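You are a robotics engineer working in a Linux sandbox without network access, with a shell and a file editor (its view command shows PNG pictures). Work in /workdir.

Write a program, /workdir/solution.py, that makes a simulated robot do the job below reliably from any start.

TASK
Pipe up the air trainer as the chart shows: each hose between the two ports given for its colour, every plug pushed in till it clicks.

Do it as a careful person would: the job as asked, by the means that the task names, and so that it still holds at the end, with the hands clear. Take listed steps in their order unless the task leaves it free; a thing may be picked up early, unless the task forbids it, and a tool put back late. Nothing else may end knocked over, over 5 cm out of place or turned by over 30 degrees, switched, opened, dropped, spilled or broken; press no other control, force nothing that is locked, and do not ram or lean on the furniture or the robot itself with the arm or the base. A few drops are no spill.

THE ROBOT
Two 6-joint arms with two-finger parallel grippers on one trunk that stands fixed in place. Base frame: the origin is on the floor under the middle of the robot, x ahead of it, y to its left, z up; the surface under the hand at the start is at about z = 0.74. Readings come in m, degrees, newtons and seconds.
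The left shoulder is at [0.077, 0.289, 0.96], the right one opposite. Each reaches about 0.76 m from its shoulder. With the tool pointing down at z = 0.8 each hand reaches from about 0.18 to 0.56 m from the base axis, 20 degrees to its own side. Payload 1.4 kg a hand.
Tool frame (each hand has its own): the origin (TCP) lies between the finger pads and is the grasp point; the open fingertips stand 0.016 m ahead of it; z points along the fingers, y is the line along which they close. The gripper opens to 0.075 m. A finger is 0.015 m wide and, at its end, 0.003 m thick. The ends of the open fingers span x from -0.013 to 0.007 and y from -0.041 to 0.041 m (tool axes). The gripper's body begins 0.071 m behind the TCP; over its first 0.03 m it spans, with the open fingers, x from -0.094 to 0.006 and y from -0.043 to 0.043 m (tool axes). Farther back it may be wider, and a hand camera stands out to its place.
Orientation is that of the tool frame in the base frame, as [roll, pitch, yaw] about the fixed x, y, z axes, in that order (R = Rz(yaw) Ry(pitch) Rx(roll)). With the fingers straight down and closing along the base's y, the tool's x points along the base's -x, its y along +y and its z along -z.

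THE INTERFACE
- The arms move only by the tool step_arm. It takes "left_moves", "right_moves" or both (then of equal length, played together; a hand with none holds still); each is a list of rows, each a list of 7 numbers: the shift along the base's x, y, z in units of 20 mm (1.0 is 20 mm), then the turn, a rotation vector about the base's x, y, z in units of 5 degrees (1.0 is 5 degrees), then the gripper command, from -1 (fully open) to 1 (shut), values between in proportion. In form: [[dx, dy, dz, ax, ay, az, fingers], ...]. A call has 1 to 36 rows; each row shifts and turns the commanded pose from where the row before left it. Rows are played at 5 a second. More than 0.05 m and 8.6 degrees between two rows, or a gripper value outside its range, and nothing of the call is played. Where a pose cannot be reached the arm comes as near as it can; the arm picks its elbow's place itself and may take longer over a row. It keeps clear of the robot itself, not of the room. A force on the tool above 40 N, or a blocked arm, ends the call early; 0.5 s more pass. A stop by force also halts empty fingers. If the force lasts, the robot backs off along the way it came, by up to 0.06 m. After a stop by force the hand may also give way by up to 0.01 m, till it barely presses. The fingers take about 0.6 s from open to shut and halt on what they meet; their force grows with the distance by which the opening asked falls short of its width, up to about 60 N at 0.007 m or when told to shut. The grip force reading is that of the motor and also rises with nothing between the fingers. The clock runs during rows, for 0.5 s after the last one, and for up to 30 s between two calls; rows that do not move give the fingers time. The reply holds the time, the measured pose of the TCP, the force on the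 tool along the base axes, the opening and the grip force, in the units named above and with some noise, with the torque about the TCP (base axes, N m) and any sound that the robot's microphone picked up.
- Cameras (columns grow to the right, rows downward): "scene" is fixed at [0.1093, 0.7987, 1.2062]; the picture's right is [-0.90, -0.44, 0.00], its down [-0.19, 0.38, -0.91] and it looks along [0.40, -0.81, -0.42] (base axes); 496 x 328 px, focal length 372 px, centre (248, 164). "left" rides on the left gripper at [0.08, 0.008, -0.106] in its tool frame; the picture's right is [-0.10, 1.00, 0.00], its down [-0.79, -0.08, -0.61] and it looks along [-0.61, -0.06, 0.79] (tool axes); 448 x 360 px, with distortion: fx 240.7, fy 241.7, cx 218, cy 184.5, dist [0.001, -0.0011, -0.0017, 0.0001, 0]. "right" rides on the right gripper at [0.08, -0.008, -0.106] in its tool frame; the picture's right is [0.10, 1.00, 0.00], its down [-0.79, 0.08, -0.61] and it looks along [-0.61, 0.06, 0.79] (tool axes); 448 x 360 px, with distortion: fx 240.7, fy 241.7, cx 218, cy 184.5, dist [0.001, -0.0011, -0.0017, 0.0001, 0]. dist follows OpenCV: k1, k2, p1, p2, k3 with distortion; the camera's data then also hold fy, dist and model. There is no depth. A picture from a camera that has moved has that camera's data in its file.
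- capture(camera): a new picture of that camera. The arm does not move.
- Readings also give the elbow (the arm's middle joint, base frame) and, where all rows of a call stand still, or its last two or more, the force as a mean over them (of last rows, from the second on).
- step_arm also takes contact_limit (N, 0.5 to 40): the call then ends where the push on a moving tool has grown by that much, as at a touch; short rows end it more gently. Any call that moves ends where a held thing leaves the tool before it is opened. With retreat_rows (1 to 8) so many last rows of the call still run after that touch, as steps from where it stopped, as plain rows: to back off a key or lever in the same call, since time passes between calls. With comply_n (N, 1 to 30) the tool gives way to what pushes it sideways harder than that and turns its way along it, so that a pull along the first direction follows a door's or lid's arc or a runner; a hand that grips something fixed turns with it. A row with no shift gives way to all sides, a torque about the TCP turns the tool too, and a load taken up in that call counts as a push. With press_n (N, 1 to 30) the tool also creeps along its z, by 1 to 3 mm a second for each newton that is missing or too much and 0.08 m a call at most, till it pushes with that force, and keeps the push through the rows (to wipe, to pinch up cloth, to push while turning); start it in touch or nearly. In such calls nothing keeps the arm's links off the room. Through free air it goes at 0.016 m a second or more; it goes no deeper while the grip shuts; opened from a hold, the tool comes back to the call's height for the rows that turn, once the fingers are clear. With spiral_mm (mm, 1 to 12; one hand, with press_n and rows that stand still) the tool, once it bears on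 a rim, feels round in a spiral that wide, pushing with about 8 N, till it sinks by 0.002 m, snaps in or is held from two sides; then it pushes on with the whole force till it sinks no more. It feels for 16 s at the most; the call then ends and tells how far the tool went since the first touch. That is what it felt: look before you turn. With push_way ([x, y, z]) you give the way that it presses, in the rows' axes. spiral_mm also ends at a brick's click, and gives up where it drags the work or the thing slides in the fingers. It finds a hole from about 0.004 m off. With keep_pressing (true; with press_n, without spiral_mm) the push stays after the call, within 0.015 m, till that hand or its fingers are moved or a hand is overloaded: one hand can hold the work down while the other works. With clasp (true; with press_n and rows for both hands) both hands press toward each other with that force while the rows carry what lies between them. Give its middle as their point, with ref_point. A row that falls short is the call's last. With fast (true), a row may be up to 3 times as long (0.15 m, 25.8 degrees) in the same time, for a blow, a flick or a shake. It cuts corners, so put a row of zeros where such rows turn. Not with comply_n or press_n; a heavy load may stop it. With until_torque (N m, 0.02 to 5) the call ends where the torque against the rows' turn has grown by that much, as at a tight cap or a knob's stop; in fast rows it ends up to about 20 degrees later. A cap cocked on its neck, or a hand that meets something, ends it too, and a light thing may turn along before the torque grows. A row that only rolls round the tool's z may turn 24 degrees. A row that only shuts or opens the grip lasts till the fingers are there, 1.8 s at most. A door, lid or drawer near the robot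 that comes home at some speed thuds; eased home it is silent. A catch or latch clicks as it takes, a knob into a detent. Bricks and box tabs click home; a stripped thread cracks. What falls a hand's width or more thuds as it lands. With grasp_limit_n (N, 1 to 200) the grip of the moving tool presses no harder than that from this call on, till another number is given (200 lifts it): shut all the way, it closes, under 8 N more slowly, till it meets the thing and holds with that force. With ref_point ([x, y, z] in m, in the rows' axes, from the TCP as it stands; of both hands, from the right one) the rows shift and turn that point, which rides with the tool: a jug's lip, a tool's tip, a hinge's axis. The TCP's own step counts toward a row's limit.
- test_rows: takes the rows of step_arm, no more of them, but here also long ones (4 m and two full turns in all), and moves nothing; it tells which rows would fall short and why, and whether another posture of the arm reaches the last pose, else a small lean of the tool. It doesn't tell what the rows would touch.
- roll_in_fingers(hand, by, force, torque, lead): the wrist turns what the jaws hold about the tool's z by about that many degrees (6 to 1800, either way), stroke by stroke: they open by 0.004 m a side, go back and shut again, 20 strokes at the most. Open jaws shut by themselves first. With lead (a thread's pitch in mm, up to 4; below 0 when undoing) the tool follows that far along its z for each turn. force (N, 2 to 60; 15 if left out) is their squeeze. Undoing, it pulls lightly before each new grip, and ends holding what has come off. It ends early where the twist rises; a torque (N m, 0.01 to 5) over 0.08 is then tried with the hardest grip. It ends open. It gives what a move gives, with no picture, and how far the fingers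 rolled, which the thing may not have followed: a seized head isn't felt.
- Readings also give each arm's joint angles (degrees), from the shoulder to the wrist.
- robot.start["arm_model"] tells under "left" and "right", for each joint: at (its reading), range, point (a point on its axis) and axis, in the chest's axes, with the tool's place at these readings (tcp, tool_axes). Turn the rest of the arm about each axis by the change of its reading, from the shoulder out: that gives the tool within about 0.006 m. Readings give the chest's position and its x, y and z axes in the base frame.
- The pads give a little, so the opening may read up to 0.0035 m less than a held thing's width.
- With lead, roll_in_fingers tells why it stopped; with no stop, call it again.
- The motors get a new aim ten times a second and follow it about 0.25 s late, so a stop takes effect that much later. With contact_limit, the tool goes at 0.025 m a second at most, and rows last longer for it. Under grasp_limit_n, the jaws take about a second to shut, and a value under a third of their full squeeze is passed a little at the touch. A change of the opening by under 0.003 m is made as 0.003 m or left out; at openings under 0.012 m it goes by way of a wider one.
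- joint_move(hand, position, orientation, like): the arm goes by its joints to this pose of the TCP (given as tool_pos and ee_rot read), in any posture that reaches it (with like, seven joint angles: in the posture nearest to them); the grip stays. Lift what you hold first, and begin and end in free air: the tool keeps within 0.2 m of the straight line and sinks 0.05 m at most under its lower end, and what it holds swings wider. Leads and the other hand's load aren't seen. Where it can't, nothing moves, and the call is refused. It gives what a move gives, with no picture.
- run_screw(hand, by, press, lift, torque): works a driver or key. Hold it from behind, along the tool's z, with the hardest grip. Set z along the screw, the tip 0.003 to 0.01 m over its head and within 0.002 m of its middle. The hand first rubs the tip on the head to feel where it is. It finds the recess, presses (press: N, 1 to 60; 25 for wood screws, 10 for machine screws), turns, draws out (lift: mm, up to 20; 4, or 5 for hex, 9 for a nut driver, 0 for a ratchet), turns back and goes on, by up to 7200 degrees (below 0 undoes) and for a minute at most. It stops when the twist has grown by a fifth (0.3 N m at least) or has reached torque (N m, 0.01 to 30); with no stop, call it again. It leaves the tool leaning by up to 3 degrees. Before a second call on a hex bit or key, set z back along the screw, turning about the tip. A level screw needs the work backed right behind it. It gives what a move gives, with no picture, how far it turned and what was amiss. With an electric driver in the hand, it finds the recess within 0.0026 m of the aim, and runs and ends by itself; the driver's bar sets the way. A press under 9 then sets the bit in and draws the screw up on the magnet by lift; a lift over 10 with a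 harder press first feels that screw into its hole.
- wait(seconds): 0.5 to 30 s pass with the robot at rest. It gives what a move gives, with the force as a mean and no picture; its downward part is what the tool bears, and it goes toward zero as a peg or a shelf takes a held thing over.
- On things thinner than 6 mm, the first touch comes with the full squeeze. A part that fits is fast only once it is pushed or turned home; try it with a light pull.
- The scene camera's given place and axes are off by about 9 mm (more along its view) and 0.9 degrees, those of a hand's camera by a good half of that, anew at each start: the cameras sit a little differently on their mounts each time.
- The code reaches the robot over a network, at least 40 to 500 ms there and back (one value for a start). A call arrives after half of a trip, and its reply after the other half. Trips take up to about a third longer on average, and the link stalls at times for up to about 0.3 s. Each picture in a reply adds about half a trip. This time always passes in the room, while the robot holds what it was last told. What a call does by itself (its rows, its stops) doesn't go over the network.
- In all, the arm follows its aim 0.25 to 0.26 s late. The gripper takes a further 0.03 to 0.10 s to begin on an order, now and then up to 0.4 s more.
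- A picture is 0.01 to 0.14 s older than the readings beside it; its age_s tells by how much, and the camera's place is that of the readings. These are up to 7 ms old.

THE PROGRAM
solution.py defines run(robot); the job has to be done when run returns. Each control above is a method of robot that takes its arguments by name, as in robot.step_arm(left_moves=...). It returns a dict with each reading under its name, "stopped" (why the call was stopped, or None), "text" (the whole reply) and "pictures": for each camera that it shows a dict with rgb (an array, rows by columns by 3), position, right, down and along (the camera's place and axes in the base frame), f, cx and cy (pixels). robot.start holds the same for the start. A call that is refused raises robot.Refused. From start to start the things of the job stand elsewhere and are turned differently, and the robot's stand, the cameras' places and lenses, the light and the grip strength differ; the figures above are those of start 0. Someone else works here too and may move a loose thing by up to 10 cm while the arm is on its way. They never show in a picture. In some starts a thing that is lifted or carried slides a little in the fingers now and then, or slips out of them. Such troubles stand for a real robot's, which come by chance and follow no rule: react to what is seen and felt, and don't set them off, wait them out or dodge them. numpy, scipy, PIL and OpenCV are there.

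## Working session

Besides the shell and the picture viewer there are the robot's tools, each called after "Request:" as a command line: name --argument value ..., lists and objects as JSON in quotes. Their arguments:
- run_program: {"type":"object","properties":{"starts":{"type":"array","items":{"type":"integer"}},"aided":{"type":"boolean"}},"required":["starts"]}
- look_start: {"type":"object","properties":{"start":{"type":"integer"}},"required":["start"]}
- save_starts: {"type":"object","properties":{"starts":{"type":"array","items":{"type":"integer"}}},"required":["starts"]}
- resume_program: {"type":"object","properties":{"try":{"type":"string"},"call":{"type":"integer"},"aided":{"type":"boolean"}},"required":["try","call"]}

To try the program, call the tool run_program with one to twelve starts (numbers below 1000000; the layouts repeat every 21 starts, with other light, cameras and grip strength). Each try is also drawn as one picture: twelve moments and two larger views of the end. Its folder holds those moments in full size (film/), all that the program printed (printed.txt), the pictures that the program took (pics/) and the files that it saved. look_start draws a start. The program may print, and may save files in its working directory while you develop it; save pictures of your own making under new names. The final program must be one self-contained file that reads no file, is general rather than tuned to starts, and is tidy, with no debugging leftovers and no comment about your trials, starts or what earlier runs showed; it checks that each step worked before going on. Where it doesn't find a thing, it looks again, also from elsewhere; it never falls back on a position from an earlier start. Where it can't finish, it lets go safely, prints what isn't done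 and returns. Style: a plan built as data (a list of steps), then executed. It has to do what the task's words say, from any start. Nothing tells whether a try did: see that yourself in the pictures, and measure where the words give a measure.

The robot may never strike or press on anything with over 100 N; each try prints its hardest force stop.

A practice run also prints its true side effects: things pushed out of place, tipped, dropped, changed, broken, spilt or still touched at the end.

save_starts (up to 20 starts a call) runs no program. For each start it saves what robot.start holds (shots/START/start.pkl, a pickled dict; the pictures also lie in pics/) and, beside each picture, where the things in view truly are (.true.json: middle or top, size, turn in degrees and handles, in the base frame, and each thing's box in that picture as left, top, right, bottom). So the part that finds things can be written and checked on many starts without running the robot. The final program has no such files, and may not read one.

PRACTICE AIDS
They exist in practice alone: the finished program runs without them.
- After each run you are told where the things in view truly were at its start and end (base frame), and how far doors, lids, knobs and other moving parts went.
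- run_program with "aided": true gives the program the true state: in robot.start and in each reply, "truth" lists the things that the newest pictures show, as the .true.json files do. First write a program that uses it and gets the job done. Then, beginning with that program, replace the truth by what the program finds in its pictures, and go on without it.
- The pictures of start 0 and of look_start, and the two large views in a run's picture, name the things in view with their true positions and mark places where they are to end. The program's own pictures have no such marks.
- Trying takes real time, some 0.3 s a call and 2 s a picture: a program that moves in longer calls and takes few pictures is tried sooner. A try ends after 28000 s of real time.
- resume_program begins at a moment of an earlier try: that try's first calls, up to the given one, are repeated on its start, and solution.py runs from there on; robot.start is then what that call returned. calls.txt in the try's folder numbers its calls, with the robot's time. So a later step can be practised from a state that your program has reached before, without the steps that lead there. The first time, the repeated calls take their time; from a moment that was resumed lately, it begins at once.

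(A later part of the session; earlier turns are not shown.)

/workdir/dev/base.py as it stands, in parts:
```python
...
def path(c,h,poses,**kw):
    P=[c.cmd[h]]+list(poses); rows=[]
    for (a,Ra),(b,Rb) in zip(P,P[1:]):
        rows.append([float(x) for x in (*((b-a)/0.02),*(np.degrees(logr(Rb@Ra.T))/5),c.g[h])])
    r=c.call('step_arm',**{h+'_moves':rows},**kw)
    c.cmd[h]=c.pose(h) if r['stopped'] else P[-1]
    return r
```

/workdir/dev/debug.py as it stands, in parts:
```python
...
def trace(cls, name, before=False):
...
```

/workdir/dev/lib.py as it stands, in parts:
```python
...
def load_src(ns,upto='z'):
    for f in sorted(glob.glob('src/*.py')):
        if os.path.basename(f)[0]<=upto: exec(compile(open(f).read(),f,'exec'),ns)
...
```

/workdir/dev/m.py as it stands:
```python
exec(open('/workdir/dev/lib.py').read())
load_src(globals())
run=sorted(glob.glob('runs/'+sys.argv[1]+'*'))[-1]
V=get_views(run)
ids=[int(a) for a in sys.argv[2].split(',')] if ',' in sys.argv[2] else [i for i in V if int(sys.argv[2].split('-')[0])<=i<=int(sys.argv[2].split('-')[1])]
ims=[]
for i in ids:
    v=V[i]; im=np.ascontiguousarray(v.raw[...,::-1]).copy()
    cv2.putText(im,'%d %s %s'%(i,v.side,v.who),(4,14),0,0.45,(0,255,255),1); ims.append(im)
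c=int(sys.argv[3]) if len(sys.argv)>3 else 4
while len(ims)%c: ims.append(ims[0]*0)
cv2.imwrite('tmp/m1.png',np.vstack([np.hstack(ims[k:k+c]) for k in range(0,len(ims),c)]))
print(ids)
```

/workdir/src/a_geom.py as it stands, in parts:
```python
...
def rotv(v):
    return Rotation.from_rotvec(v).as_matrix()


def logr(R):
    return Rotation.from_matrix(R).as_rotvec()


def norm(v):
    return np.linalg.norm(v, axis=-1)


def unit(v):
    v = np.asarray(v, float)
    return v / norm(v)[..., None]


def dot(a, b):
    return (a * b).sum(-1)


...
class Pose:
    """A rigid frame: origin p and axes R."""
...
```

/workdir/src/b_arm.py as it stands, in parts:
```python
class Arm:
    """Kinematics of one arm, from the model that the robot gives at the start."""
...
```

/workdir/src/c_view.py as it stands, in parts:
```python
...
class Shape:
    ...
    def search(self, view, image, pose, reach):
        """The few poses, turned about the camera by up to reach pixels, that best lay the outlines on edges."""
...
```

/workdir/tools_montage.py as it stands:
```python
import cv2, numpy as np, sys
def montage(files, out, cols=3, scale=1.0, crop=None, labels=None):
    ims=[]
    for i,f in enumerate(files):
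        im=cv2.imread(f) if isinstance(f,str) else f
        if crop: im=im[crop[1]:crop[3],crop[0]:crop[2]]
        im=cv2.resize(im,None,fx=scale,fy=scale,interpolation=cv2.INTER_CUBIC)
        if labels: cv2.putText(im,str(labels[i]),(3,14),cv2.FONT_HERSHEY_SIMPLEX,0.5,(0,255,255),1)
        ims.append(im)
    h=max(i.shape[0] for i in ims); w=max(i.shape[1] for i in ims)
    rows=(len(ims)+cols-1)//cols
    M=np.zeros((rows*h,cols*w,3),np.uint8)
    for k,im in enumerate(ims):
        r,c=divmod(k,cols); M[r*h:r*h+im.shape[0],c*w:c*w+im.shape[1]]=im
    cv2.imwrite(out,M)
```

View /workdir/tmp/m1.png

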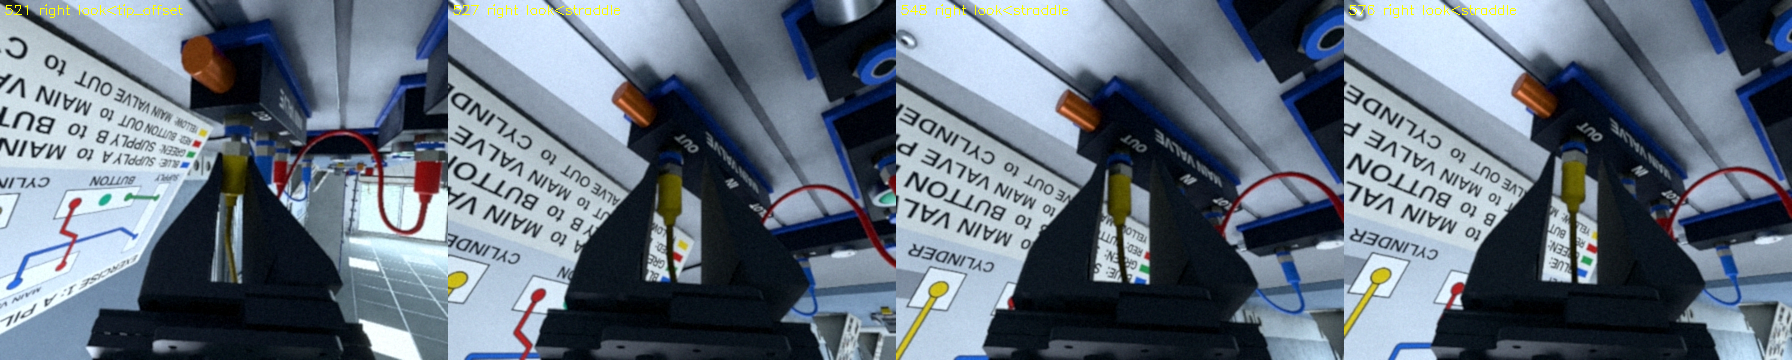

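```bash
cd /workdir && cat > dev/tug.py <<'E'
import sys,glob,re,pickle,os,numpy as np
for f in sorted(sum((glob.glob('/workdir/runs/%s*/trace.txt'%a) for a in sys.argv[1:]),[])):
    d=os.path.dirname(f)
    if not os.path.exists(d+'/log.pkl'): continue
    log=pickle.load(open(d+'/log.pkl','rb')); out=[]
    for l in open(f):
        m=re.search(r'< standby \[(\w+) (\w+)\] = (P\(.*?\))',l)
        if m: side,col,P=m.groups(); pend=True
        if '> press_home' in l: a=int(l.split()[0])
        if '< close_on' in l: ang=re.findall(r' a(\d+) ',l)
        if ('< press_home' in l or 'X press_home' in l) and pend:
            pend=False; b=int(l.split()[0]); R=[r for n,k,r in log[a:b+1] if n!='capture']
            p=np.array([r[side+'_tool_pos'] for r in R]); F=np.array([r[side+'_contact_force'] for r in R])
            out.append('%s %2.0fmm %2.0fN a%s'%(col[0],np.linalg.norm(p-p[0],axis=1).max()*1e3,np.linalg.norm(F-F[0],axis=1).max(),'/'.join(ang)))
    print(d.split('/')[-1].ljust(15),' | '.join(out))
E
python3 dev/tug.py 021 022 026; python3 - <<'E'
import pickle
log=pickle.load(open('/workdir/runs/026_start220/log.pkl','rb'))
print(log[551][2].keys()); print(log[551][2]['text'])
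E
```

```text
021_start12     r  0mm  1N a30/54 | b  0mm  2N a54/34 | y 12mm  3N a55/26 | g  0mm  2N a54/26
021_start15     r  0mm  2N a30/54 | b  0mm  2N a54/37 | y  0mm  2N a66/30 | g  0mm  2N a54/38
021_start22     r  0mm  2N a26/54 | b  0mm  2N a54/42 | y  1mm  2N a54/38 | g  0mm  1N a54/46
021_start24     r  0mm  2N a42/54 | b  0mm  2N a54/30 | y  1mm  2N a54/26 | g  0mm  2N a54/22
022_start1181   r  0mm  2N a31/54 | b  0mm  2N a54/34 | y 12mm  4N a62/30 | g  0mm  2N a54/30
022_start1287   r  0mm  2N a34/54 | b  2mm  4N a54/30 | y 10mm  5N a66/26 | g  1mm  2N a54/26
022_start326    r  0mm  3N a34/54 | b  0mm  2N a54/30 | y  0mm  2N a54/22 | g  0mm  3N a54/26
022_start541    r  0mm  3N a26/54 | y  0mm  2N a54/30 | g  7mm  2N a54/34 | b  0mm  2N a54/38
022_start753    r  1mm  2N a34/54 | b  0mm  2N a58/34 | y  1mm  3N a54/29 | g  0mm  2N a54/30
022_start860    r  0mm  2N a34/54 | b  0mm  2N a54/34 | y  0mm  2N a54/30 | g  1mm  2N a54/30
022_start968    r  0mm  1N a34/54 | b  0mm  2N a54/30 | y 18mm  8N a66/25 | g  0mm  2N a54/26
026_start1075   r  0mm  2N a38/54 | b  1mm  2N a54/30 | y  0mm  0N a54/54 | g  0mm  2N a54/54
026_start113    r  0mm  2N a30/54 | b  0mm  3N a54/39 | y  0mm  2N a54/34 | g  0mm  2N a54/38
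026_start2101   r  0mm  1N a26/54 | b  0mm  1N a55/42 | y  0mm  2N a54/37 | g  0mm  2N a54/45
026_start220    r  0mm  2N a33/54 | b  0mm  1N a58/30 | y 36mm 14N a66/21
026_start3157   r  0mm  2N a26/54 | b  0mm  2N a62/42 | y  0mm  2N a54/34 | g  0mm  2N a54/42
026_start43     r  1mm  3N a26/54 | b  0mm  2N a54/42 | y  1mm  2N a54/34 | g  0mm  2N a58/46
026_start434    r  0mm  2N a37/54 | b  0mm  2N a54/34 | y  5mm  2N a66/29 | g  0mm  2N a54/30
026_start45     r  0mm  2N a42/54 | b  0mm  2N a58/30
026_start49     r  0mm  1N a22/54 | b  0mm  1N a54/43 | y  0mm  1N a54/54 | y  0mm  2N a54/34 | g  0mm  2N a54/46
026_start5259   r  0mm  3N a38/55 | b  0mm  2N a54/30 | y  0mm  2N a54/26
026_start6313   r  0mm  2N a25/54 | b  0mm  2N a54/34 | y  1mm  5N a54/30 | g  0mm  1N a54/66 | g  0mm  2N a54/34
026_start647    r  1mm  4N a38/54 | b  1mm  3N a66/34 | y  0mm  1N a54/30 | g  0mm  1N a54/30
dict_keys(['stopped', 'text', 't', 'left_tool_pos', 'left_ee_rot', 'left_contact_force', 'left_wrist_torque', 'left_opening', 'left_grip_force', 'left_joint angles', 'left_elbow', 'right_tool_pos', 'right_ee_rot', 'right_contact_force', 'right_wrist_torque', 'right_opening', 'right_grip_force', 'right_joint angles', 'right_elbow', "right joints allow a turn about the tool's z of", 'chest position', 'chest axes', 'stops so far', 'stopped in row 2 (right hand)', 'truth'])
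t: 789.5
left_tool_pos: [0.4452, -0.0602, 0.9298]
left_ee_rot: [180.0, 71.1, 162.9]
left_contact_force: [4.6, 1.9, 0.0]
left_wrist_torque: [-0.01, 0.11, -0.05]
left_opening: 0.0129
left_grip_force: 56.0
left_joint angles: [52.0, 24.6, 0.0, 114.6, -26.5, 122.7, 12.7]
left_elbow: [0.1399, 0.1979, 1.2]
right_tool_pos: [0.5731, -0.0879, 0.8264]
right_ee_rot: [-179.6, 23.9, -142.4]
right_contact_force: [2.9, 1.5, -0.3]
right_wrist_torque: [0.07, -0.54, 0.16]
right_opening: 0.0264
right_grip_force: 0.2
right_joint angles: [21.8, 60.1, 0.0, 49.8, 46.9, 84.1, -14.5]
right_elbow: [0.291, -0.207, 1.0909]
right joints allow a turn about the tool's z of: [130.0, -100.0]
chest position: [0.0001, 0.0001, 0.96]
chest axes: [[1.0, 0.0, 0.0], [0.0, 1.0, 0.0], [0.0, 0.0, 1.0]]
stops so far: 2, the hardest at 40 N
stopped in row 2 (right hand): the arm was blocked; the commanded pose is now the measured one
```

```bash
cd /workdir && cat > dev/t_aim.py <<'E'
exec(open('/workdir/dev/lib.py').read()); load_src(globals())
def rd(r,s): return Pose(r[s+'_tool_pos'],Rotation.from_euler('xyz',r[s+'_ee_rot'],degrees=True).as_matrix())
run=sorted(glob.glob('runs/'+sys.argv[1]+'*'))[-1]; log=pickle.load(open(run+'/log.pkl','rb'))
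aim={s:rd(log[0][2],s) for s in('left','right')}; arm={s:Arm(log[0][2],s) for s in aim}
S=sys.argv[2]; acc=[]
def flush():
    if acc: print('     n',len(acc),'mean',np.mean(acc,0).round(1),'sd',np.std(acc,0).round(1)); acc.clear()
for i,(n,kw,r) in enumerate(log):
    if n!='step_arm': continue
    moved={}
    for s in aim:
        m=np.array(kw.get(s+'_moves',[]))
        if not len(m): continue
        a0=aim[s]
        for row in m: aim[s]=Pose(aim[s].p+row[:3]*.02,rotv(np.radians(row[3:6]*5))@aim[s].R)
        moved[s]=norm(aim[s].p-a0.p)
        short=r['stopped'] or (moved[s]>0 and 'out of reach' in r['text'])
        if "row's line" in r['text']:
            line=unit(aim[s].p-a0.p); aim[s]=aim[s]+line*dot(rd(r,s).p-aim[s].p,line)
        elif short: aim[s]=rd(r,s)
    R=rd(r,S); res=np.r_[(R.p-aim[S].p)*1e3,np.degrees(logr(R.R@aim[S].R.T))]
    if r['stopped'] or 'out of reach' in r['text']:
        flush(); print(i,list(moved),res.round(1),(r['stopped'] or 'oor')[:200])
    elif moved.get(S,0)>0.06 and len(kw[S+'_moves'])>5 and R.p[2]>0.85: acc.append(res)
flush()
E
python3 dev/t_aim.py 026_start1075 left; python3 dev/t_aim.py 026_start220 left;  python3 dev/t_aim.py 026_start43 left
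```

```text
     n 5 mean [-2.5  0.4  0.2  0.1  0.6  0.3] sd [1.1 0.5 1.9 0.4 0.3 0.4]
22 ['right'] [-2.4  0.5 -2.  -0.3  0.5  0.5] stopped in row 6 (right hand): the force on the tool changed by as much as was asked; the commanded pose now lies on the row's line, as far along as the tool got
     n 3 mean [-2.5  0.6 -3.1  0.3  0.9  0.3] sd [1.5 2.  1.1 0.8 0.4 0.9]
111 ['left'] [0. 0. 0. 0. 0. 0.] stopped in row 14 (left hand): the force on the tool passed its limit at 41 N (the readings are from after the stop); the commanded pose is now the measured one
     n 1 mean [ -6.3   6.7 -15.8  -1.1   2.2  -0.5] sd [0. 0. 0. 0. 0. 0.]
164 ['left'] [-8.9  6.8  0.   0.4  3.1 -0.2] stopped in row 6 (left hand): the force on the tool changed by as much as was asked; the commanded pose now lies on the row's line, as far along as the tool got
     n 5 mean [-8.8  6.5 -2.3  0.7  1.9  1.1] sd [1.4 1.9 3.  1.1 0.8 1.8]
312 ['right'] [-9.9  7.1 -2.1  1.1  3.1 -0.2] stopped in row 12 (right hand): the force on the tool passed its limit at 41 N (the readings are from after the stop); the commanded pose is now the measured one
     n 5 mean [-10.7   8.   -2.5   1.6   2.8  -0.3] sd [1.4 1.7 1.8 1.8 0.7 0.6]
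506 ['left'] [0. 0. 0. 0. 0. 0.] stopped in row 3 (left hand): the force on the tool passed its limit at 44 N (the readings are from after the stop); the commanded pose is now the measured one
534 ['left'] [-4.3  4.1  0.  -0.   2.  -1.4] stopped in row 6 (left hand): the force on the tool changed by as much as was asked; the commanded pose now lies on the row's line, as far along as the tool got
     n 7 mean [-3.3  3.6 -2.4  1.   0.8  0.4] sd [1.8 1.4 2.5 0.8 0.6 1.2]
     n 5 mean [-2.4  0.8  0.7  0.2  0.5  0.1] sd [0.7 1.1 2.  0.3 0.4 0.3]
32 ['right'] [-1.  -0.7 -0.1 -0.2  0.4 -0.2] stopped in row 6 (right hand): the force on the tool changed by as much as was asked; the commanded pose now lies on the row's line, as far along as the tool got
     n 16 mean [-1.6 -0.7 -1.1  0.3  0.6 -0.1] sd [1.5 1.8 1.9 0.5 0.4 0.9]
544 ['right'] [ 0.8 -0.3  1.8  0.2 -0.2  0. ] stopped in row 1 (right hand): the force on the tool passed its limit at 40 N (the readings are from after the stop); the commanded pose is now the measured one
551 ['right'] [22.2 19.9 14.1  0.6 -4.2  6.8] stopped in row 2 (right hand): the arm was blocked; the commanded pose is now the measured one
559 ['right'] [25.6 24.2 16.2  0.6 -4.8  8.2] stopped in row 3 (right hand): the arm was blocked; the commanded pose is now the measured one
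     n 2 mean [25.9 22.4 14.6  3.7 -3.5  5.3] sd [3.  0.  1.3 4.  0.6 2.7]
668 ['right'] [27.4 22.5 12.9  7.8 -2.6  2.7] stopped in row 1 (right hand): the force on the tool passed its limit at 40 N (the readings are from after the stop); the commanded pose is now the measured one
     n 2 mean [26.9 21.4 12.  -0.6 -4.6  5.9] sd [0.3 3.  2.1 2.3 0.6 0.5]
     n 5 mean [-2.   0.6  0.3  0.1  0.5 -0. ] sd [0.4 1.2 1.7 0.4 0.4 0.5]
22 ['right'] [-0.7 -1.  -2.2 -0.4  0.5 -0.6] stopped in row 6 (right hand): the force on the tool changed by as much as was asked; the commanded pose now lies on the row's line, as far along as the tool got
23 ['right'] [-0.7 -1.2 -2.2 -0.4  0.5 -0.7] stopped in row 2 (right hand): the force on the tool changed by as much as was asked; the commanded pose now lies on the row's line, as far along as the tool got
     n 4 mean [-0.7 -0.4 -2.5  0.5  0.6 -0.5] sd [1.4 2.  1.8 0.5 0.3 0.8]
111 ['left'] [0. 0. 0. 0. 0. 0.] stopped in row 15 (left hand): the force on the tool passed its limit at 42 N (the readings are from after the stop); the commanded pose is now the measured one
     n 1 mean [ -6.9   4.1 -16.3  -1.3   2.2  -0.7] sd [0. 0. 0. 0. 0. 0.]
159 ['left'] [-11.2   6.1   0.   -1.3   2.6  -0. ] stopped in row 6 (left hand): the force on the tool changed by as much as was asked; the commanded pose now lies on the row's line, as far along as the tool got
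     n 7 mean [-9.   4.9 -3.4  0.1  2.2  1.1] sd [1.6 1.8 2.5 1.3 0.9 1.8]
361 ['right'] [-8.4  3.9 -2.3 -1.4  3.1 -0.3] stopped in row 6 (right hand): the force on the tool changed by as much as was asked; the commanded pose now lies on the row's line, as far along as the tool got
     n 5 mean [-8.8  5.1 -2.9  2.3  2.5 -0.7] sd [1.4 2.2 1.2 1.2 0.8 0.8]
549 ['left'] [0. 0. 0. 0. 0. 0.] stopped in row 7 (left hand): the force on the tool passed its limit at 59 N (the readings are from after the stop); the commanded pose is now the measured one
     n 7 mean [-5.   4.1 -8.4  1.3  1.5  0.2] sd [1.9 1.5 2.6 1.2 0.6 1.6]
```

```bash
cd /workdir && for s in 43 49 3157 2101; do echo == $s; grep -A3 OVERPUSH runs/026_start$s/trace.txt | grep -v "^--" | grep -v "< push" | cut -c1-150 | head -24; done
```

```text
== 43
231 414s OVERPUSH 30
232 418s      push [572.3, 57.0, 805.7] F [2.6, 2.3, 28.7] <580 65 812 t0> <535 251 899 t2>
233 421s      push [579.9, 62.5, 821.8] F [-9.2, -5.1, 16.8] <580 65 812 t0> <535 251 899 t2>
233 421s OVERPUSH 35
234 425s    ! play [] stopped in row 15 (right hand): the arm was blocked; the commanded pose is now the measured one
234 425s      push [579.4, 63.8, 822.0] F [-12.1, -8.0, 14.1] <580 65 812 t1> <535 251 899 t2>
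235 426s      push [579.2, 64.8, 822.7] F [-1.5, -1.3, 15.2] <580 65 812 t1> <535 251 899 t2>
585 1043s OVERPUSH 30
586 1046s    ! play [] stopped in row 14 (right hand): the arm was blocked; the commanded pose is now the measured one
586 1046s      push [472.7, 181.5, 820.5] F [-5.1, -8.0, 14.3] <475 185 812 t0> <421 295 898 t4>
587 1047s      push [474.9, 183.7, 822.6] F [-11.1, -13.0, 13.3] <475 186 812 t2> <421 295 898 t4>
587 1047s OVERPUSH 35
588 1051s    ! play [] stopped in row 12 (right hand): the force on the tool passed its limit at 42 N (the readings are from after the stop); the comm
588 1051s      push [474.7, 181.2, 819.2] F [-4.8, -3.8, 13.8] <475 186 812 t2> <421 295 898 t4>
589 1052s      push [476.1, 181.8, 821.7] F [-4.5, -3.1, 17.8] <475 185 812 t1> <421 295 898 t4>
== 49
281 406s OVERPUSH 30
282 410s      push [573.7, 58.8, 806.7] F [11.1, 8.7, 26.3] <580 65 812 t0> <539 251 899 t3>
283 412s      push [581.6, 63.3, 822.7] F [0.8, -0.3, 15.6] <580 65 812 t1> <539 250 899 t3>
283 412s OVERPUSH 35
284 415s    ! play [] stopped in row 15 (right hand): the arm was blocked; the commanded pose is now the measured one
284 415s      push [581.8, 63.6, 822.1] F [-12.0, -8.7, 12.8] <580 65 812 t0> <539 250 899 t3>
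285 416s      push [581.7, 65.3, 822.5] F [-11.0, -8.2, 12.6] <580 65 812 t1> <539 250 899 t3>
615 908s OVERPUSH 30
616 912s    ! play [] stopped in row 15 (right hand): the arm was blocked; the commanded pose is now the measured one
616 912s      push [469.6, 182.5, 820.6] F [-7.7, -9.2, 14.2] <475 185 812 t1> <402 288 899 t5>
617 913s      push [470.3, 184.0, 821.9] F [-7.4, -11.8, 12.7] <475 185 812 t1> <402 288 899 t5>
617 913s OVERPUSH 35
618 916s    ! play [] stopped in row 14 (right hand): the force on the tool passed its limit at 41 N (the readings are from after the stop); the comma
618 916s      push [471.0, 183.7, 820.6] F [-8.8, -12.8, 15.4] <475 185 812 t0> <402 288 899 t5>
619 917s      push [471.3, 183.7, 820.9] F [-2.1, -3.4, 18.1] <475 185 812 t0> <402 288 899 t5>
== 3157
273 444s OVERPUSH 30
274 448s      push [571.9, 59.3, 805.5] F [10.1, 6.8, 29.4] <580 65 812 t0> <543 250 900 t2>
275 450s      push [579.3, 63.8, 821.9] F [-1.0, -3.3, 18.9] <580 65 812 t2> <543 250 901 t2>
275 450s OVERPUSH 35
276 454s    ! play [] stopped in row 15 (right hand): the arm was blocked; the commanded pose is now the measured one
276 454s      push [579.7, 64.0, 821.9] F [-11.5, -9.6, 13.7] <580 65 812 t0> <543 250 900 t2>
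277 455s      push [580.5, 64.7, 822.5] F [-7.7, -5.9, 14.6] <580 65 812 t1> <543 250 900 t2>
536 882s OVERPUSH 30
537 885s    ! play [] stopped in row 15 (right hand): the arm was blocked; the commanded pose is now the measured one
537 885s      push [472.6, 181.2, 819.4] F [-9.4, -11.9, 12.9] <475 185 812 t0> <399 289 902 t2>
538 886s      push [472.6, 182.2, 820.2] F [-6.8, -8.8, 13.7] <475 185 812 t1> <399 289 902 t2>
538 886s OVERPUSH 35
539 890s    ! play [] stopped in row 12 (right hand): the force on the tool passed its limit at 41 N (the readings are from after the stop); the comma
539 890s      push [471.0, 182.8, 818.9] F [-8.1, -12.3, 14.5] <475 185 812 t1> <399 289 902 t2>
540 890s      push [471.2, 183.3, 819.8] F [-0.5, -1.8, 17.1] <475 185 812 t1> <399 289 902 t2>
== 2101
276 531s OVERPUSH 30
277 535s      push [574.9, 52.9, 809.5] F [6.6, 8.1, 23.1] <581 65 813 t2> <539 250 898 t2>
278 537s      push [581.0, 57.4, 824.5] F [-0.4, 2.4, 15.0] <580 64 813 t2> <539 250 898 t2>
278 537s OVERPUSH 35
279 541s    ! play [] stopped in row 16 (right hand): the arm was blocked; the commanded pose is now the measured one
279 541s      push [580.7, 58.8, 823.6] F [-11.8, -7.6, 13.0] <581 65 813 t2> <539 250 898 t2>
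280 542s      push [581.1, 61.4, 825.1] F [-10.6, -7.3, 10.4] <581 65 813 t2> <539 250 898 t2>
467 883s OVERPUSH 30
468 887s      push [572.1, -5.2, 804.1] F [9.9, 6.8, 29.5] <580 10 812 t1> <428 22 895 t2>
469 889s      push [579.4, -0.8, 819.6] F [3.2, 2.7, 12.2] <579 10 812 t3> <428 22 895 t2>
469 889s OVERPUSH 35
470 893s    ! play [] stopped in row 15 (right hand): the arm was blocked; the commanded pose is now the measured one
470 893s      push [579.1, 1.1, 818.9] F [-3.7, -2.7, 13.6] <580 10 812 t0> <428 21 895 t2>
471 894s      push [578.7, 3.1, 819.7] F [1.9, -0.6, 14.7] <580 10 812 t0> <428 21 895 t2>
591 1118s OVERPUSH 30
592 1122s    ! play [] stopped in row 15 (right hand): the arm was blocked; the commanded pose is now the measured one
592 1122s      push [469.2, 183.0, 817.8] F [-7.7, -11.6, 16.7] <475 185 812 t0> <401 286 901 t2>
593 1123s      push [470.8, 184.6, 819.5] F [-9.8, -11.9, 12.4] <475 186 812 t2> <401 286 901 t2>
593 1123s OVERPUSH 35
594 1126s    ! play [] stopped in row 12 (right hand): the force on the tool passed its limit at 43 N (the readings are from after the stop); the comm
594 1126s      push [471.1, 183.3, 818.4] F [-9.7, -11.4, 15.1] <475 186 812 t2> <401 286 901 t2>
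595 1127s      push [472.6, 182.6, 819.1] F [-2.5, -1.2, 17.4] <475 185 812 t1> <401 286 901 t2>
```

```bash
cd /workdir && cat > dev/press.py <<'E'
import sys,glob,re,numpy as np
for f in sorted(sum((glob.glob('/workdir/runs/%s*/trace.txt'%a) for a in sys.argv[1:]),[])):
    out=[]; on=False
    for l in open(f):
        if '> press_home' in l: on=True; seq=[]; name=' '.join(l.split()[4:]); k=0; snapped=False; ang=''
        if not on: continue
        if '< close_on' in l:
            side=re.search(r'\[(\w)',l).group(1).upper(); ang=re.search(side+r'\([^)]* a(\d+)',l).group(1); seq.append('a'+ang); k=0
        m=re.search(r'  push \[(.*?)\] F \[(.*?)\]',l)
        if m and not snapped:
            k+=1
            if k%2:
                p=np.array(eval(m.group(1))); F=eval(m.group(2)); T=np.array([[float(x) for x in g] for g in re.findall(r'<(\S+) (\S+) (\S+) t',l)])
                z=T[np.linalg.norm(T-p,axis=1).argmin()][2] if len(T) else 0; seq.append('%.0f/%d'%(F[2],z-800))
            if snap: snapped=True; seq.append('*')
        snap='snap' in l
        if '< press_home' in l or 'X press_home' in l: on=False; out.append(name[:1]+name[-3:]+':'+' '.join(seq))
    print(f.split('/')[-2]); print('   '+' | '.join(out))
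E
python3 dev/press.py 021 022 026
```

```text
021_start12
   rLOT:a30 14/14 23/12 * | rOUT:a22 18/16 25/12 * | b IN:a34 18/12 * | by A:a22 15/16 22/12 * | yOUT:a26 18/16 23/12 * | y IN:a25 18/17 23/12 * | g IN:a26 20/16 23/12 * | gy B:a22 20/17 23/13 *
021_start15
   rLOT:a30 16/16 24/12 * | rOUT:a22 17/17 23/13 * | b IN:a37 19/16 24/12 * | by A:a22 14/13 * | yOUT:a30 19/17 24/14 25/13 * | y IN:a22 20/16 25/12 * | g IN:a38 20/16 22/12 * | gy B:a22 17/16 25/12 *
021_start22
   rLOT:a26 17/17 22/14 * | rOUT:a30 14/17 21/13 * | b IN:a42 14/16 21/12 * | by A:a22 17/17 21/12 * | yOUT:a38 19/16 21/12 * | y IN:a22 17/16 24/12 * | g IN:a46 15/17 21/17 23/16 22/12 * | gy B:a22 16/16 22/12 *
021_start24
   rLOT:a42 18/14 24/12 * | rOUT:a22 14/16 25/12 * | b IN:a30 18/17 25/14 * | by A:a26 18/15 24/12 * | yOUT:a26 18/16 25/12 * | y IN:a38 17/12 * | g IN:a22 17/16 26/12 * | gy B:a22 14/17 20/12 *
022_start1181
   rLOT:a31 18/17 23/12 * | rOUT:a22 19/16 23/12 * | b IN:a34 17/14 24/12 * | by A:a22 17/17 19/14 * | yOUT:a30 21/17 26/15 26/12 * | y IN:a26 15/17 22/15 24/15 25/12 * | g IN:a30 20/16 25/12 * | gy B:a22 15/17 21/14 *
022_start1287
   rLOT:a34 16/16 22/12 * | rOUT:a22 18/16 19/12 * | b IN:a30 17/17 24/15 25/15 26/15 24/14 25/14 a30 23/14 27/14 28/14 30/14 28/13 * | by A:a22 16/17 24/16 21/12 * | yOUT:a26 17/17 23/16 22/13 * | y IN:a25 15/14 26/12 * | g IN:a26 13/17 19/16 24/16 23/15 20/15 23/15 a26 19/15 25/14 26/14 25/12 * | gy B:a22 16/17 20/12 *
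022_start326
   rLOT:a34 15/17 19/12 * | rOUT:a22 15/17 18/12 * | b IN:a30 14/17 19/14 * | by A:a22 15/16 21/12 * | yOUT:a22 17/16 22/12 * | y IN:a26 18/16 25/12 * | g IN:a26 14/12 * | gy B:a22 16/17 20/12 *
022_start541
   rLOT:a26 15/16 22/12 * | rOUT:a22 16/15 24/12 * | yOUT:a30 18/16 25/12 * | y IN:a22 17/17 22/12 * | g IN:a34 19/18 26/16 23/12 * | gy B:a22 13/12 * | b IN:a38 20/17 22/13 * | by A:a23 15/17 22/14 *
022_start753
   rLOT:a34 16/17 22/12 * | rOUT:a22 17/15 24/12 * | b IN:a34 18/14 * | by A:a22 17/17 23/14 25/12 * | yOUT:a29 17/17 23/12 * | y IN:a26 20/17 24/12 * | g IN:a30 15/12 * | gy B:a22 14/16 22/12 *
022_start860
   rLOT:a34 19/16 24/16 25/16 23/13 * | rOUT:a22 19/16 23/12 * | b IN:a34 19/15 25/14 26/14 25/14 24/12 * | by A:a22 14/17 20/13 * | yOUT:a30 20/17 25/12 * | y IN:a30 15/17 21/12 * | g IN:a30 19/17 25/12 * | gy B:a22 15/17 22/12 *
022_start968
   rLOT:a34 14/12 * | rOUT:a22 19/17 22/12 * | b IN:a30 19/16 24/12 * | by A:a22 18/16 23/12 * | yOUT:a25 19/17 25/17 23/14 25/14 25/14 * | y IN:a26 20/16 26/12 * | g IN:a26 17/16 25/16 25/16 24/12 * | gy B:a21 18/14 24/12 *
026_start1075
   rLOT:a38 20/16 23/12 * | rOUT:a22 18/14 24/12 * | b IN:a30 19/17 26/15 26/15 28/15 28/15 29/14 a30 26/15 34/14 35/14 36/14 37/14 36/14 a30 27/14 16/14 * | by A:a26 13/17 22/12 * | yOUT: | y IN:a31 21/17 24/12 * | g IN: | gy B:a22 15/17 22/12 *
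026_start113
   rLOT:a30 16/17 22/12 * | rOUT:a21 18/17 23/12 * | b IN:a39 19/17 22/12 * | by A:a22 18/16 24/12 * | yOUT:a34 18/17 23/13 * | y IN:a22 18/16 26/12 * | g IN:a38 16/17 21/12 * | gy B:a22 20/16 23/12 *
026_start2101
   rLOT:a26 16/16 22/12 * | rOUT:a30 16/17 19/13 * | b IN:a42 15/17 23/16 22/16 23/16 23/15 22/15 | b IN:a42 18/15 23/14 24/14 22/14 22/13 * | by A:a22 18/16 25/12 * | yOUT:a37 17/17 22/12 * | y IN:a22 20/12 * | g IN:a45 23/12 * | gy B:a22 19/18 24/17 23/12 *
026_start220
   rLOT:a33 15/16 22/13 * | rOUT:a22 19/17 24/16 24/16 * | b IN:a30 17/16 22/12 * | by A:a22 17/17 22/12 * | yOUT:a21 26/17 30/16 28/16 32/16 30/15 34/15 | yOUT:a20 15/15 20/15 21/15 22/15 20/14 21/14 a22 20/14 22/12 *
026_start3157
   rLOT:a26 14/16 21/12 * | rOUT:a30 15/17 22/13 * | b IN:a42 17/16 23/12 * | by A:a22 18/16 24/12 * | yOUT:a34 24/12 * | y IN:a22 20/16 24/12 * | g IN:a42 18/16 23/12 * | gy B:a22 20/18 23/17 21/12 *
026_start43
   rLOT:a26 17/17 24/12 * | rOUT:a30 18/17 24/12 * | b IN:a42 18/17 22/12 * | by A:a22 18/15 25/12 * | yOUT:a34 14/18 19/16 22/16 22/16 22/16 19/15 a34 19/15 20/15 22/15 21/14 20/14 12/14 * | y IN:a22 20/12 * | g IN:a46 21/12 * | gy B:a22 17/16 22/12 *
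026_start434
   rLOT:a37 21/17 24/12 * | rOUT:a22 20/17 24/13 * | b IN:a34 18/17 24/16 26/12 * | by A:a22 15/16 23/12 * | yOUT:a29 18/16 23/12 * | y IN:a30 18/16 26/12 * | g IN:a30 17/16 22/12 * | gy B:a22 17/12 *
026_start45
   rLOT:a42 17/17 22/12 * | rOUT:a22 18/15 26/12 * | b IN:a30 17/15 25/12 * | by A: | by A: | by A: | by A: | by A:
026_start49
   rLOT:a22 20/17 24/13 * | rOUT:a30 15/17 22/12 * | b IN:a43 16/17 22/16 21/13 * | by A:a22 18/15 24/12 * | yOUT: | yOUT:a34 25/16 35/12 * | y IN:a22 22/16 29/16 26/12 * | g IN:a46 17/13 * | gy B:a22 21/17 24/16 23/12 *
026_start5259
   rLOT:a38 17/17 22/13 * | rOUT:a22 18/17 23/13 * | b IN:a30 17/17 22/12 * | by A:a22 13/12 * | yOUT:a26 17/12 * | y IN:a30 17/12 *
026_start6313
   rLOT:a25 16/17 20/12 * | rOUT:a22 20/17 23/14 * | b IN:a34 18/17 22/17 20/13 * | by A:a22 17/12 * | yOUT:a30 17/16 22/12 * | y IN:a22 15/13 * | g IN: | g IN:a34 17/14 22/12 * | gy B:a22 16/16 18/12 *
026_start647
   rLOT:a38 16/17 22/12 * | rOUT:a22 14/16 23/12 * | b IN:a34 18/16 25/15 25/15 25/14 24/14 25/14 a34 25/14 30/14 32/14 31/14 32/13 * | by A:a22 17/15 25/12 * | yOUT:a30 18/15 25/12 * | y IN:a30 17/13 * | g IN:a30 16/14 * | gy B:a22 19/14 24/12 *
```

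```bash
cd /workdir && awk '$1>=266 && $1<=315' runs/026_start1075/trace.txt | grep -v "sight" | sed 's/L([^)]*)//' | cut -c1-150 | head -80
```

```text
266 428s < plug_in  = None  <529 157 899 t4> <580 -34 818 t2>
266 428s > press_home blue main valve IN
271 435s < straddle [right blue main valve IN] = P(582 -35 793 az0 el0)  <529 157 899 t4> <580 -34 818 t1>
272 436s < close_on [right blue] = None  R(583 -36 819 t0 a30 g13.5) <529 157 899 t4> <580 -35 818 t1>
273 438s      push [575.1, -43.6, 820.4] F [2.6, 0.4, 19.1] <529 158 899 t4> <580 -35 817 t1>
274 440s      push [578.0, -41.1, 825.6] F [-9.6, -3.5, 9.2] <529 158 899 t4> <579 -35 817 t2>
274 440s < push [right] = None  R(581 -37 813 t3 a30 g13.5) <529 158 899 t4> <579 -35 817 t2>
275 443s      push [572.4, -44.7, 811.9] F [4.0, 2.6, 25.5] <529 158 899 t4> <580 -35 815 t1>
276 444s      push [577.4, -40.4, 822.5] F [0.8, -0.5, 17.4] <529 158 899 t4> <579 -35 815 t2>
276 444s < push [right] = None  R(581 -37 810 t4 a30 g13.5) <529 158 899 t4> <579 -35 815 t2>
277 447s      push [572.9, -41.2, 811.2] F [3.2, 2.8, 26.4] <529 158 899 t4> <580 -34 815 t2>
278 449s      push [577.7, -37.9, 822.1] F [-8.6, -4.9, 17.3] <529 158 899 t4> <580 -35 815 t1>
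278 449s < push [right] = None  R(580 -34 809 t1 a30 g13.2) <529 158 899 t4> <580 -35 815 t1>
279 451s      push [569.5, -41.2, 809.6] F [7.0, 2.2, 28.2] <529 158 899 t4> <579 -35 815 t2>
280 453s      push [575.8, -37.1, 821.6] F [-0.2, -3.8, 19.7] <529 158 899 t4> <579 -35 815 t2>
280 453s < push [right] = None  R(579 -33 809 t5 a30 g13.5) <529 158 899 t4> <579 -35 815 t2>
281 456s      push [574.4, -44.9, 809.6] F [4.2, 2.7, 27.9] <529 158 899 t3> <581 -35 815 t2>
282 458s      push [579.0, -41.0, 820.7] F [-3.8, -2.2, 18.3] <529 158 899 t3> <580 -35 815 t2>
282 458s < push [right] = None  R(582 -37 808 t4 a30 g13.2) <529 158 899 t3> <580 -35 815 t2>
283 460s      push [570.7, -43.8, 808.2] F [4.1, 1.3, 29.3] <529 158 899 t3> <580 -35 814 t1>
284 462s      push [576.7, -39.4, 820.3] F [-1.9, -2.3, 19.7] <529 158 899 t3> <579 -35 814 t2>
284 462s < push [right] = None  R(580 -35 808 t6 a30 g13.2) <529 158 899 t3> <579 -35 814 t2>
288 467s < straddle [right blue main valve IN] = P(582 -35 789 az0 el0)  <530 158 899 t4> <580 -35 815 t2>
289 468s < close_on [right blue] = None  R(581 -36 813 t1 a30 g13.2) <530 158 899 t4> <580 -35 815 t1>
290 471s      push [573.0, -44.6, 815.2] F [2.8, 1.2, 25.8] <529 158 899 t3> <580 -35 815 t1>
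291 473s      push [577.0, -41.6, 823.5] F [0.7, -0.2, 15.4] <529 158 899 t3> <579 -35 815 t2>
291 473s < push [right] = None  R(580 -37 810 t1 a30 g13.2) <529 158 899 t3> <579 -35 815 t2>
292 476s      push [571.0, -45.9, 809.2] F [6.1, 2.9, 33.5] <529 158 899 t3> <580 -35 814 t1>
293 478s      push [576.8, -41.8, 821.7] F [-8.6, -5.2, 20.2] <529 158 899 t3> <579 -35 814 t2>
293 478s < push [right] = None  R(580 -37 808 t2 a30 g13.2) <529 158 899 t3> <579 -35 814 t2>
294 481s      push [572.3, -43.6, 809.5] F [6.1, 2.6, 34.8] <529 158 899 t3> <580 -34 814 t2>
295 482s      push [577.7, -40.3, 822.6] F [-2.8, -1.0, 20.0] <529 158 899 t3> <580 -35 814 t2>
295 482s < push [right] = None  R(581 -37 808 t2 a30 g13.2) <529 158 899 t3> <580 -35 814 t2>
296 485s      push [569.0, -44.1, 808.5] F [9.5, 2.4, 35.9] <529 158 899 t3> <579 -35 814 t2>
297 487s      push [576.0, -40.1, 821.5] F [-2.4, -3.3, 19.6] <529 158 899 t3> <579 -35 814 t2>
297 487s < push [right] = None  R(580 -36 808 t4 a30 g13.2) <529 158 899 t3> <579 -35 814 t2>
298 490s      push [574.2, -47.9, 808.2] F [6.5, 3.8, 36.7] <529 158 899 t3> <581 -35 814 t2>
299 492s      push [579.3, -43.5, 821.4] F [-1.4, -0.7, 19.4] <529 158 899 t3> <580 -35 814 t2>
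299 492s < push [right] = None  R(582 -39 808 t3 a30 g12.9) <529 158 899 t3> <580 -35 814 t2>
300 495s      push [570.1, -46.7, 807.0] F [8.1, 2.8, 36.3] <529 158 899 t3> <580 -35 814 t1>
301 496s      push [576.5, -42.2, 820.3] F [-8.5, -4.1, 20.0] <529 158 899 t3> <579 -35 814 t2>
301 496s < push [right] = None  R(581 -37 807 t5 a30 g12.9) <529 158 899 t3> <579 -35 814 t2>
308 505s < straddle [right blue main valve IN] = P(582 -35 790 az0 el0)  <530 158 899 t3> <580 -34 814 t2>
309 507s < close_on [right blue] = None  R(586 -34 818 t1 a30 g12.9) <530 158 899 t3> <580 -34 814 t1>
310 510s      push [575.3, -43.4, 814.4] F [-1.3, -1.0, 27.4] <530 158 899 t3> <580 -35 814 t1>
311 511s      push [580.3, -39.2, 826.0] F [-1.2, -1.1, 20.5] <530 158 899 t3> <579 -35 814 t2>
311 511s < push [right] = None  R(584 -35 813 t3 a30 g12.9) <530 158 899 t3> <579 -35 814 t2>
312 514s    ! play ['heard: snap'] stopped in row 12 (right hand): the force on the tool passed its limit at 41 N (the readings are from after the sto
312 514s      push [580.6, -38.1, 826.3] F [-5.7, -2.9, 16.3] <530 158 899 t3> <580 -34 814 t1>
313 515s      push [581.6, -39.2, 826.6] F [-6.7, -4.2, 15.5] <530 158 899 t3> <580 -34 814 t1>
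313 515s < push [right] = None  R(585 -35 813 t1 a30 g12.9) <530 158 899 t3> <580 -34 814 t1>
315 518s < press_home  = None  <530 158 899 t3> <580 -34 815 t2>
315 518s > plug_in blue supply A
315 518s < approach [left supply A] = -40  <530 158 899 t3> <580 -34 815 t2>
```

```bash
cd /workdir && awk '$1>=451 && $1<=566' runs/026_start5259/trace.txt | grep -v "sight" | cut -c1-220 | head -50; python3 dev/m.py 026_start5259 465-500 5
```

```text
451 704s < press_home  = None  <580 -90 812 t0> <474 -85 812 t2>
451 704s > fetch green
451 704s > pick_up green
457 714s      touch_down [416.0, 268.6, 757.5] F [-1.2, 0.6, 1.0] <408 272 747 t90> <390 219 747 t90>
458 716s < close_on [left green] = None L(409 270 747 t90 a80 g12.9) <408 271 747 t90> <390 219 747 t90>
460 726s < pick_up  = None L(426 319 1124 t99 a80 g13.0) <422 319 1123 t99> <391 264 878 t26>
460 726s < fetch  = None L(426 319 1124 t99 a80 g13.0) <422 319 1123 t99> <391 264 878 t26>
460 726s > hand_over green
461 732s > take_hanging right green
465 737s < at_rest [right green] =  L(419 15 1126 t98 a80 g12.9) <419 16 1123 t99> <360 8 878 t24>
469 742s < at_rest [right green] =  L(419 15 1126 t98 a80 g12.9) <419 16 1124 t99> <360 7 879 t24>
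469 742s   hose [379.0, -0.1, 994.3] [-42.0, -4.0, 0.0]
469 742s < side_grasp [right] = [P(351 8 856 az-16 el25) P(366 -4 887 az106 el65)] L(419 15 1126 t98 a80 g12.9) <419 16 1124 t99> <360 7 879 t24>
474 749s < at_rest [right green] =  L(419 15 1127 t98 a80 g12.9) <419 16 1124 t99> <360 7 879 t24>
479 758s X close_on the fingers missed the green plug L(419 15 1127 t98 a80 g12.9) <419 16 1124 t99> <356 17 880 t29>
479 758s X take_hanging the fingers missed the green plug L(419 15 1127 t98 a80 g12.9) <419 16 1124 t99> <356 17 880 t29>
479 758s X hand_over the fingers missed the green plug L(419 15 1127 t98 a80 g12.9) <419 16 1124 t99> <356 17 880 t29>
479 758s > hand_over green
482 766s > take_hanging right green
486 771s < at_rest [right green] =  L(420 0 1131 t99 a80 g12.9) <420 -1 1129 t99> <361 5 884 t26>
490 776s < at_rest [right green] =  L(420 0 1131 t99 a80 g12.9) <420 -1 1129 t99> <361 5 884 t26>
490 776s   hose [377.0, -5.9, 999.4] [-40.0, 6.0, 0.0]
490 776s < side_grasp [right] = [P(354 9 860 az-32 el23) P(365 -7 892 az95 el66)] L(420 0 1131 t99 a80 g12.9) <420 -1 1129 t99> <361 5 884 t26>
495 783s < at_rest [right green] =  L(420 0 1131 t99 a80 g12.9) <420 -1 1129 t99> <361 5 884 t26>
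500 791s X close_on the fingers missed the green plug L(421 0 1131 t99 a80 g12.9) <420 -1 1129 t99> <363 12 885 t27>
500 791s X take_hanging the fingers missed the green plug L(421 0 1131 t99 a80 g12.9) <420 -1 1129 t99> <363 12 885 t27>
500 791s X hand_over the fingers missed the green plug L(421 0 1131 t99 a80 g12.9) <420 -1 1129 t99> <363 12 885 t27>
500 791s > hand_over green
503 800s > take_hanging right green
507 805s < at_rest [right green] =  L(413 26 1125 t99 a80 g12.9) <413 27 1122 t100> <357 5 876 t26>
511 810s < at_rest [right green] =  L(413 26 1125 t99 a80 g12.9) <413 27 1122 t100> <358 5 877 t26>
511 810s   hose [376.9, 0.3, 991.8] [-38.0, -12.0, 0.0]
511 810s < side_grasp [right] = [P(349 5 853 az-10 el24) P(364 -5 885 az110 el68)] L(413 26 1125 t99 a80 g12.9) <413 27 1122 t100> <358 5 877 t26>
516 817s < at_rest [right green] =  L(413 27 1125 t99 a80 g12.9) <412 27 1123 t100> <357 5 877 t26>
520 824s X close_on the fingers missed the green plug L(413 27 1126 t99 a80 g12.9) <412 27 1123 t100> <362 15 878 t26>
520 824s X take_hanging the fingers missed the green plug L(413 27 1126 t99 a80 g12.9) <412 27 1123 t100> <362 15 878 t26>
520 824s X hand_over the fingers missed the green plug L(413 27 1126 t99 a80 g12.9) <412 27 1123 t100> <362 15 878 t26>
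520 824s > hand_over green
523 833s > take_hanging right green
527 838s < at_rest [right green] =  L(419 16 1130 t99 a80 g12.9) <417 15 1127 t99> <358 7 882 t26>
534 846s < at_rest [right green] =  L(419 16 1130 t99 a80 g12.9) <418 16 1128 t99> <359 7 883 t26>
534 846s   hose [375.7, -4.3, 996.8] [-40.0, 0.0, 0.0]
534 846s < side_grasp [right] = [P(351 13 859 az-35 el26) P(362 -4 890 az95 el68)] L(419 16 1130 t99 a80 g12.9) <418 16 1128 t99> <359 7 883 t26>
539 854s < at_rest [right green] =  L(419 16 1130 t99 a80 g12.9) <418 16 1128 t99> <359 7 883 t26>
544 861s X close_on the fingers missed the green plug L(419 16 1130 t99 a80 g12.9) <418 16 1128 t99> <361 16 884 t26>
544 861s X take_hanging the fingers missed the green plug L(419 16 1130 t99 a80 g12.9) <418 16 1128 t99> <361 16 884 t26>
544 861s X hand_over the fingers missed the green plug L(419 16 1130 t99 a80 g12.9) <418 16 1128 t99> <361 16 884 t26>
544 861s > hand_over green
547 869s > take_hanging right green
551 875s < at_rest [right green] =  L(420 2 1131 t100 a80 g12.9) <420 0 1129 t100> <360 6 884 t26>
[465, 467, 469, 472, 474, 484, 486, 488, 490, 493, 495]
```

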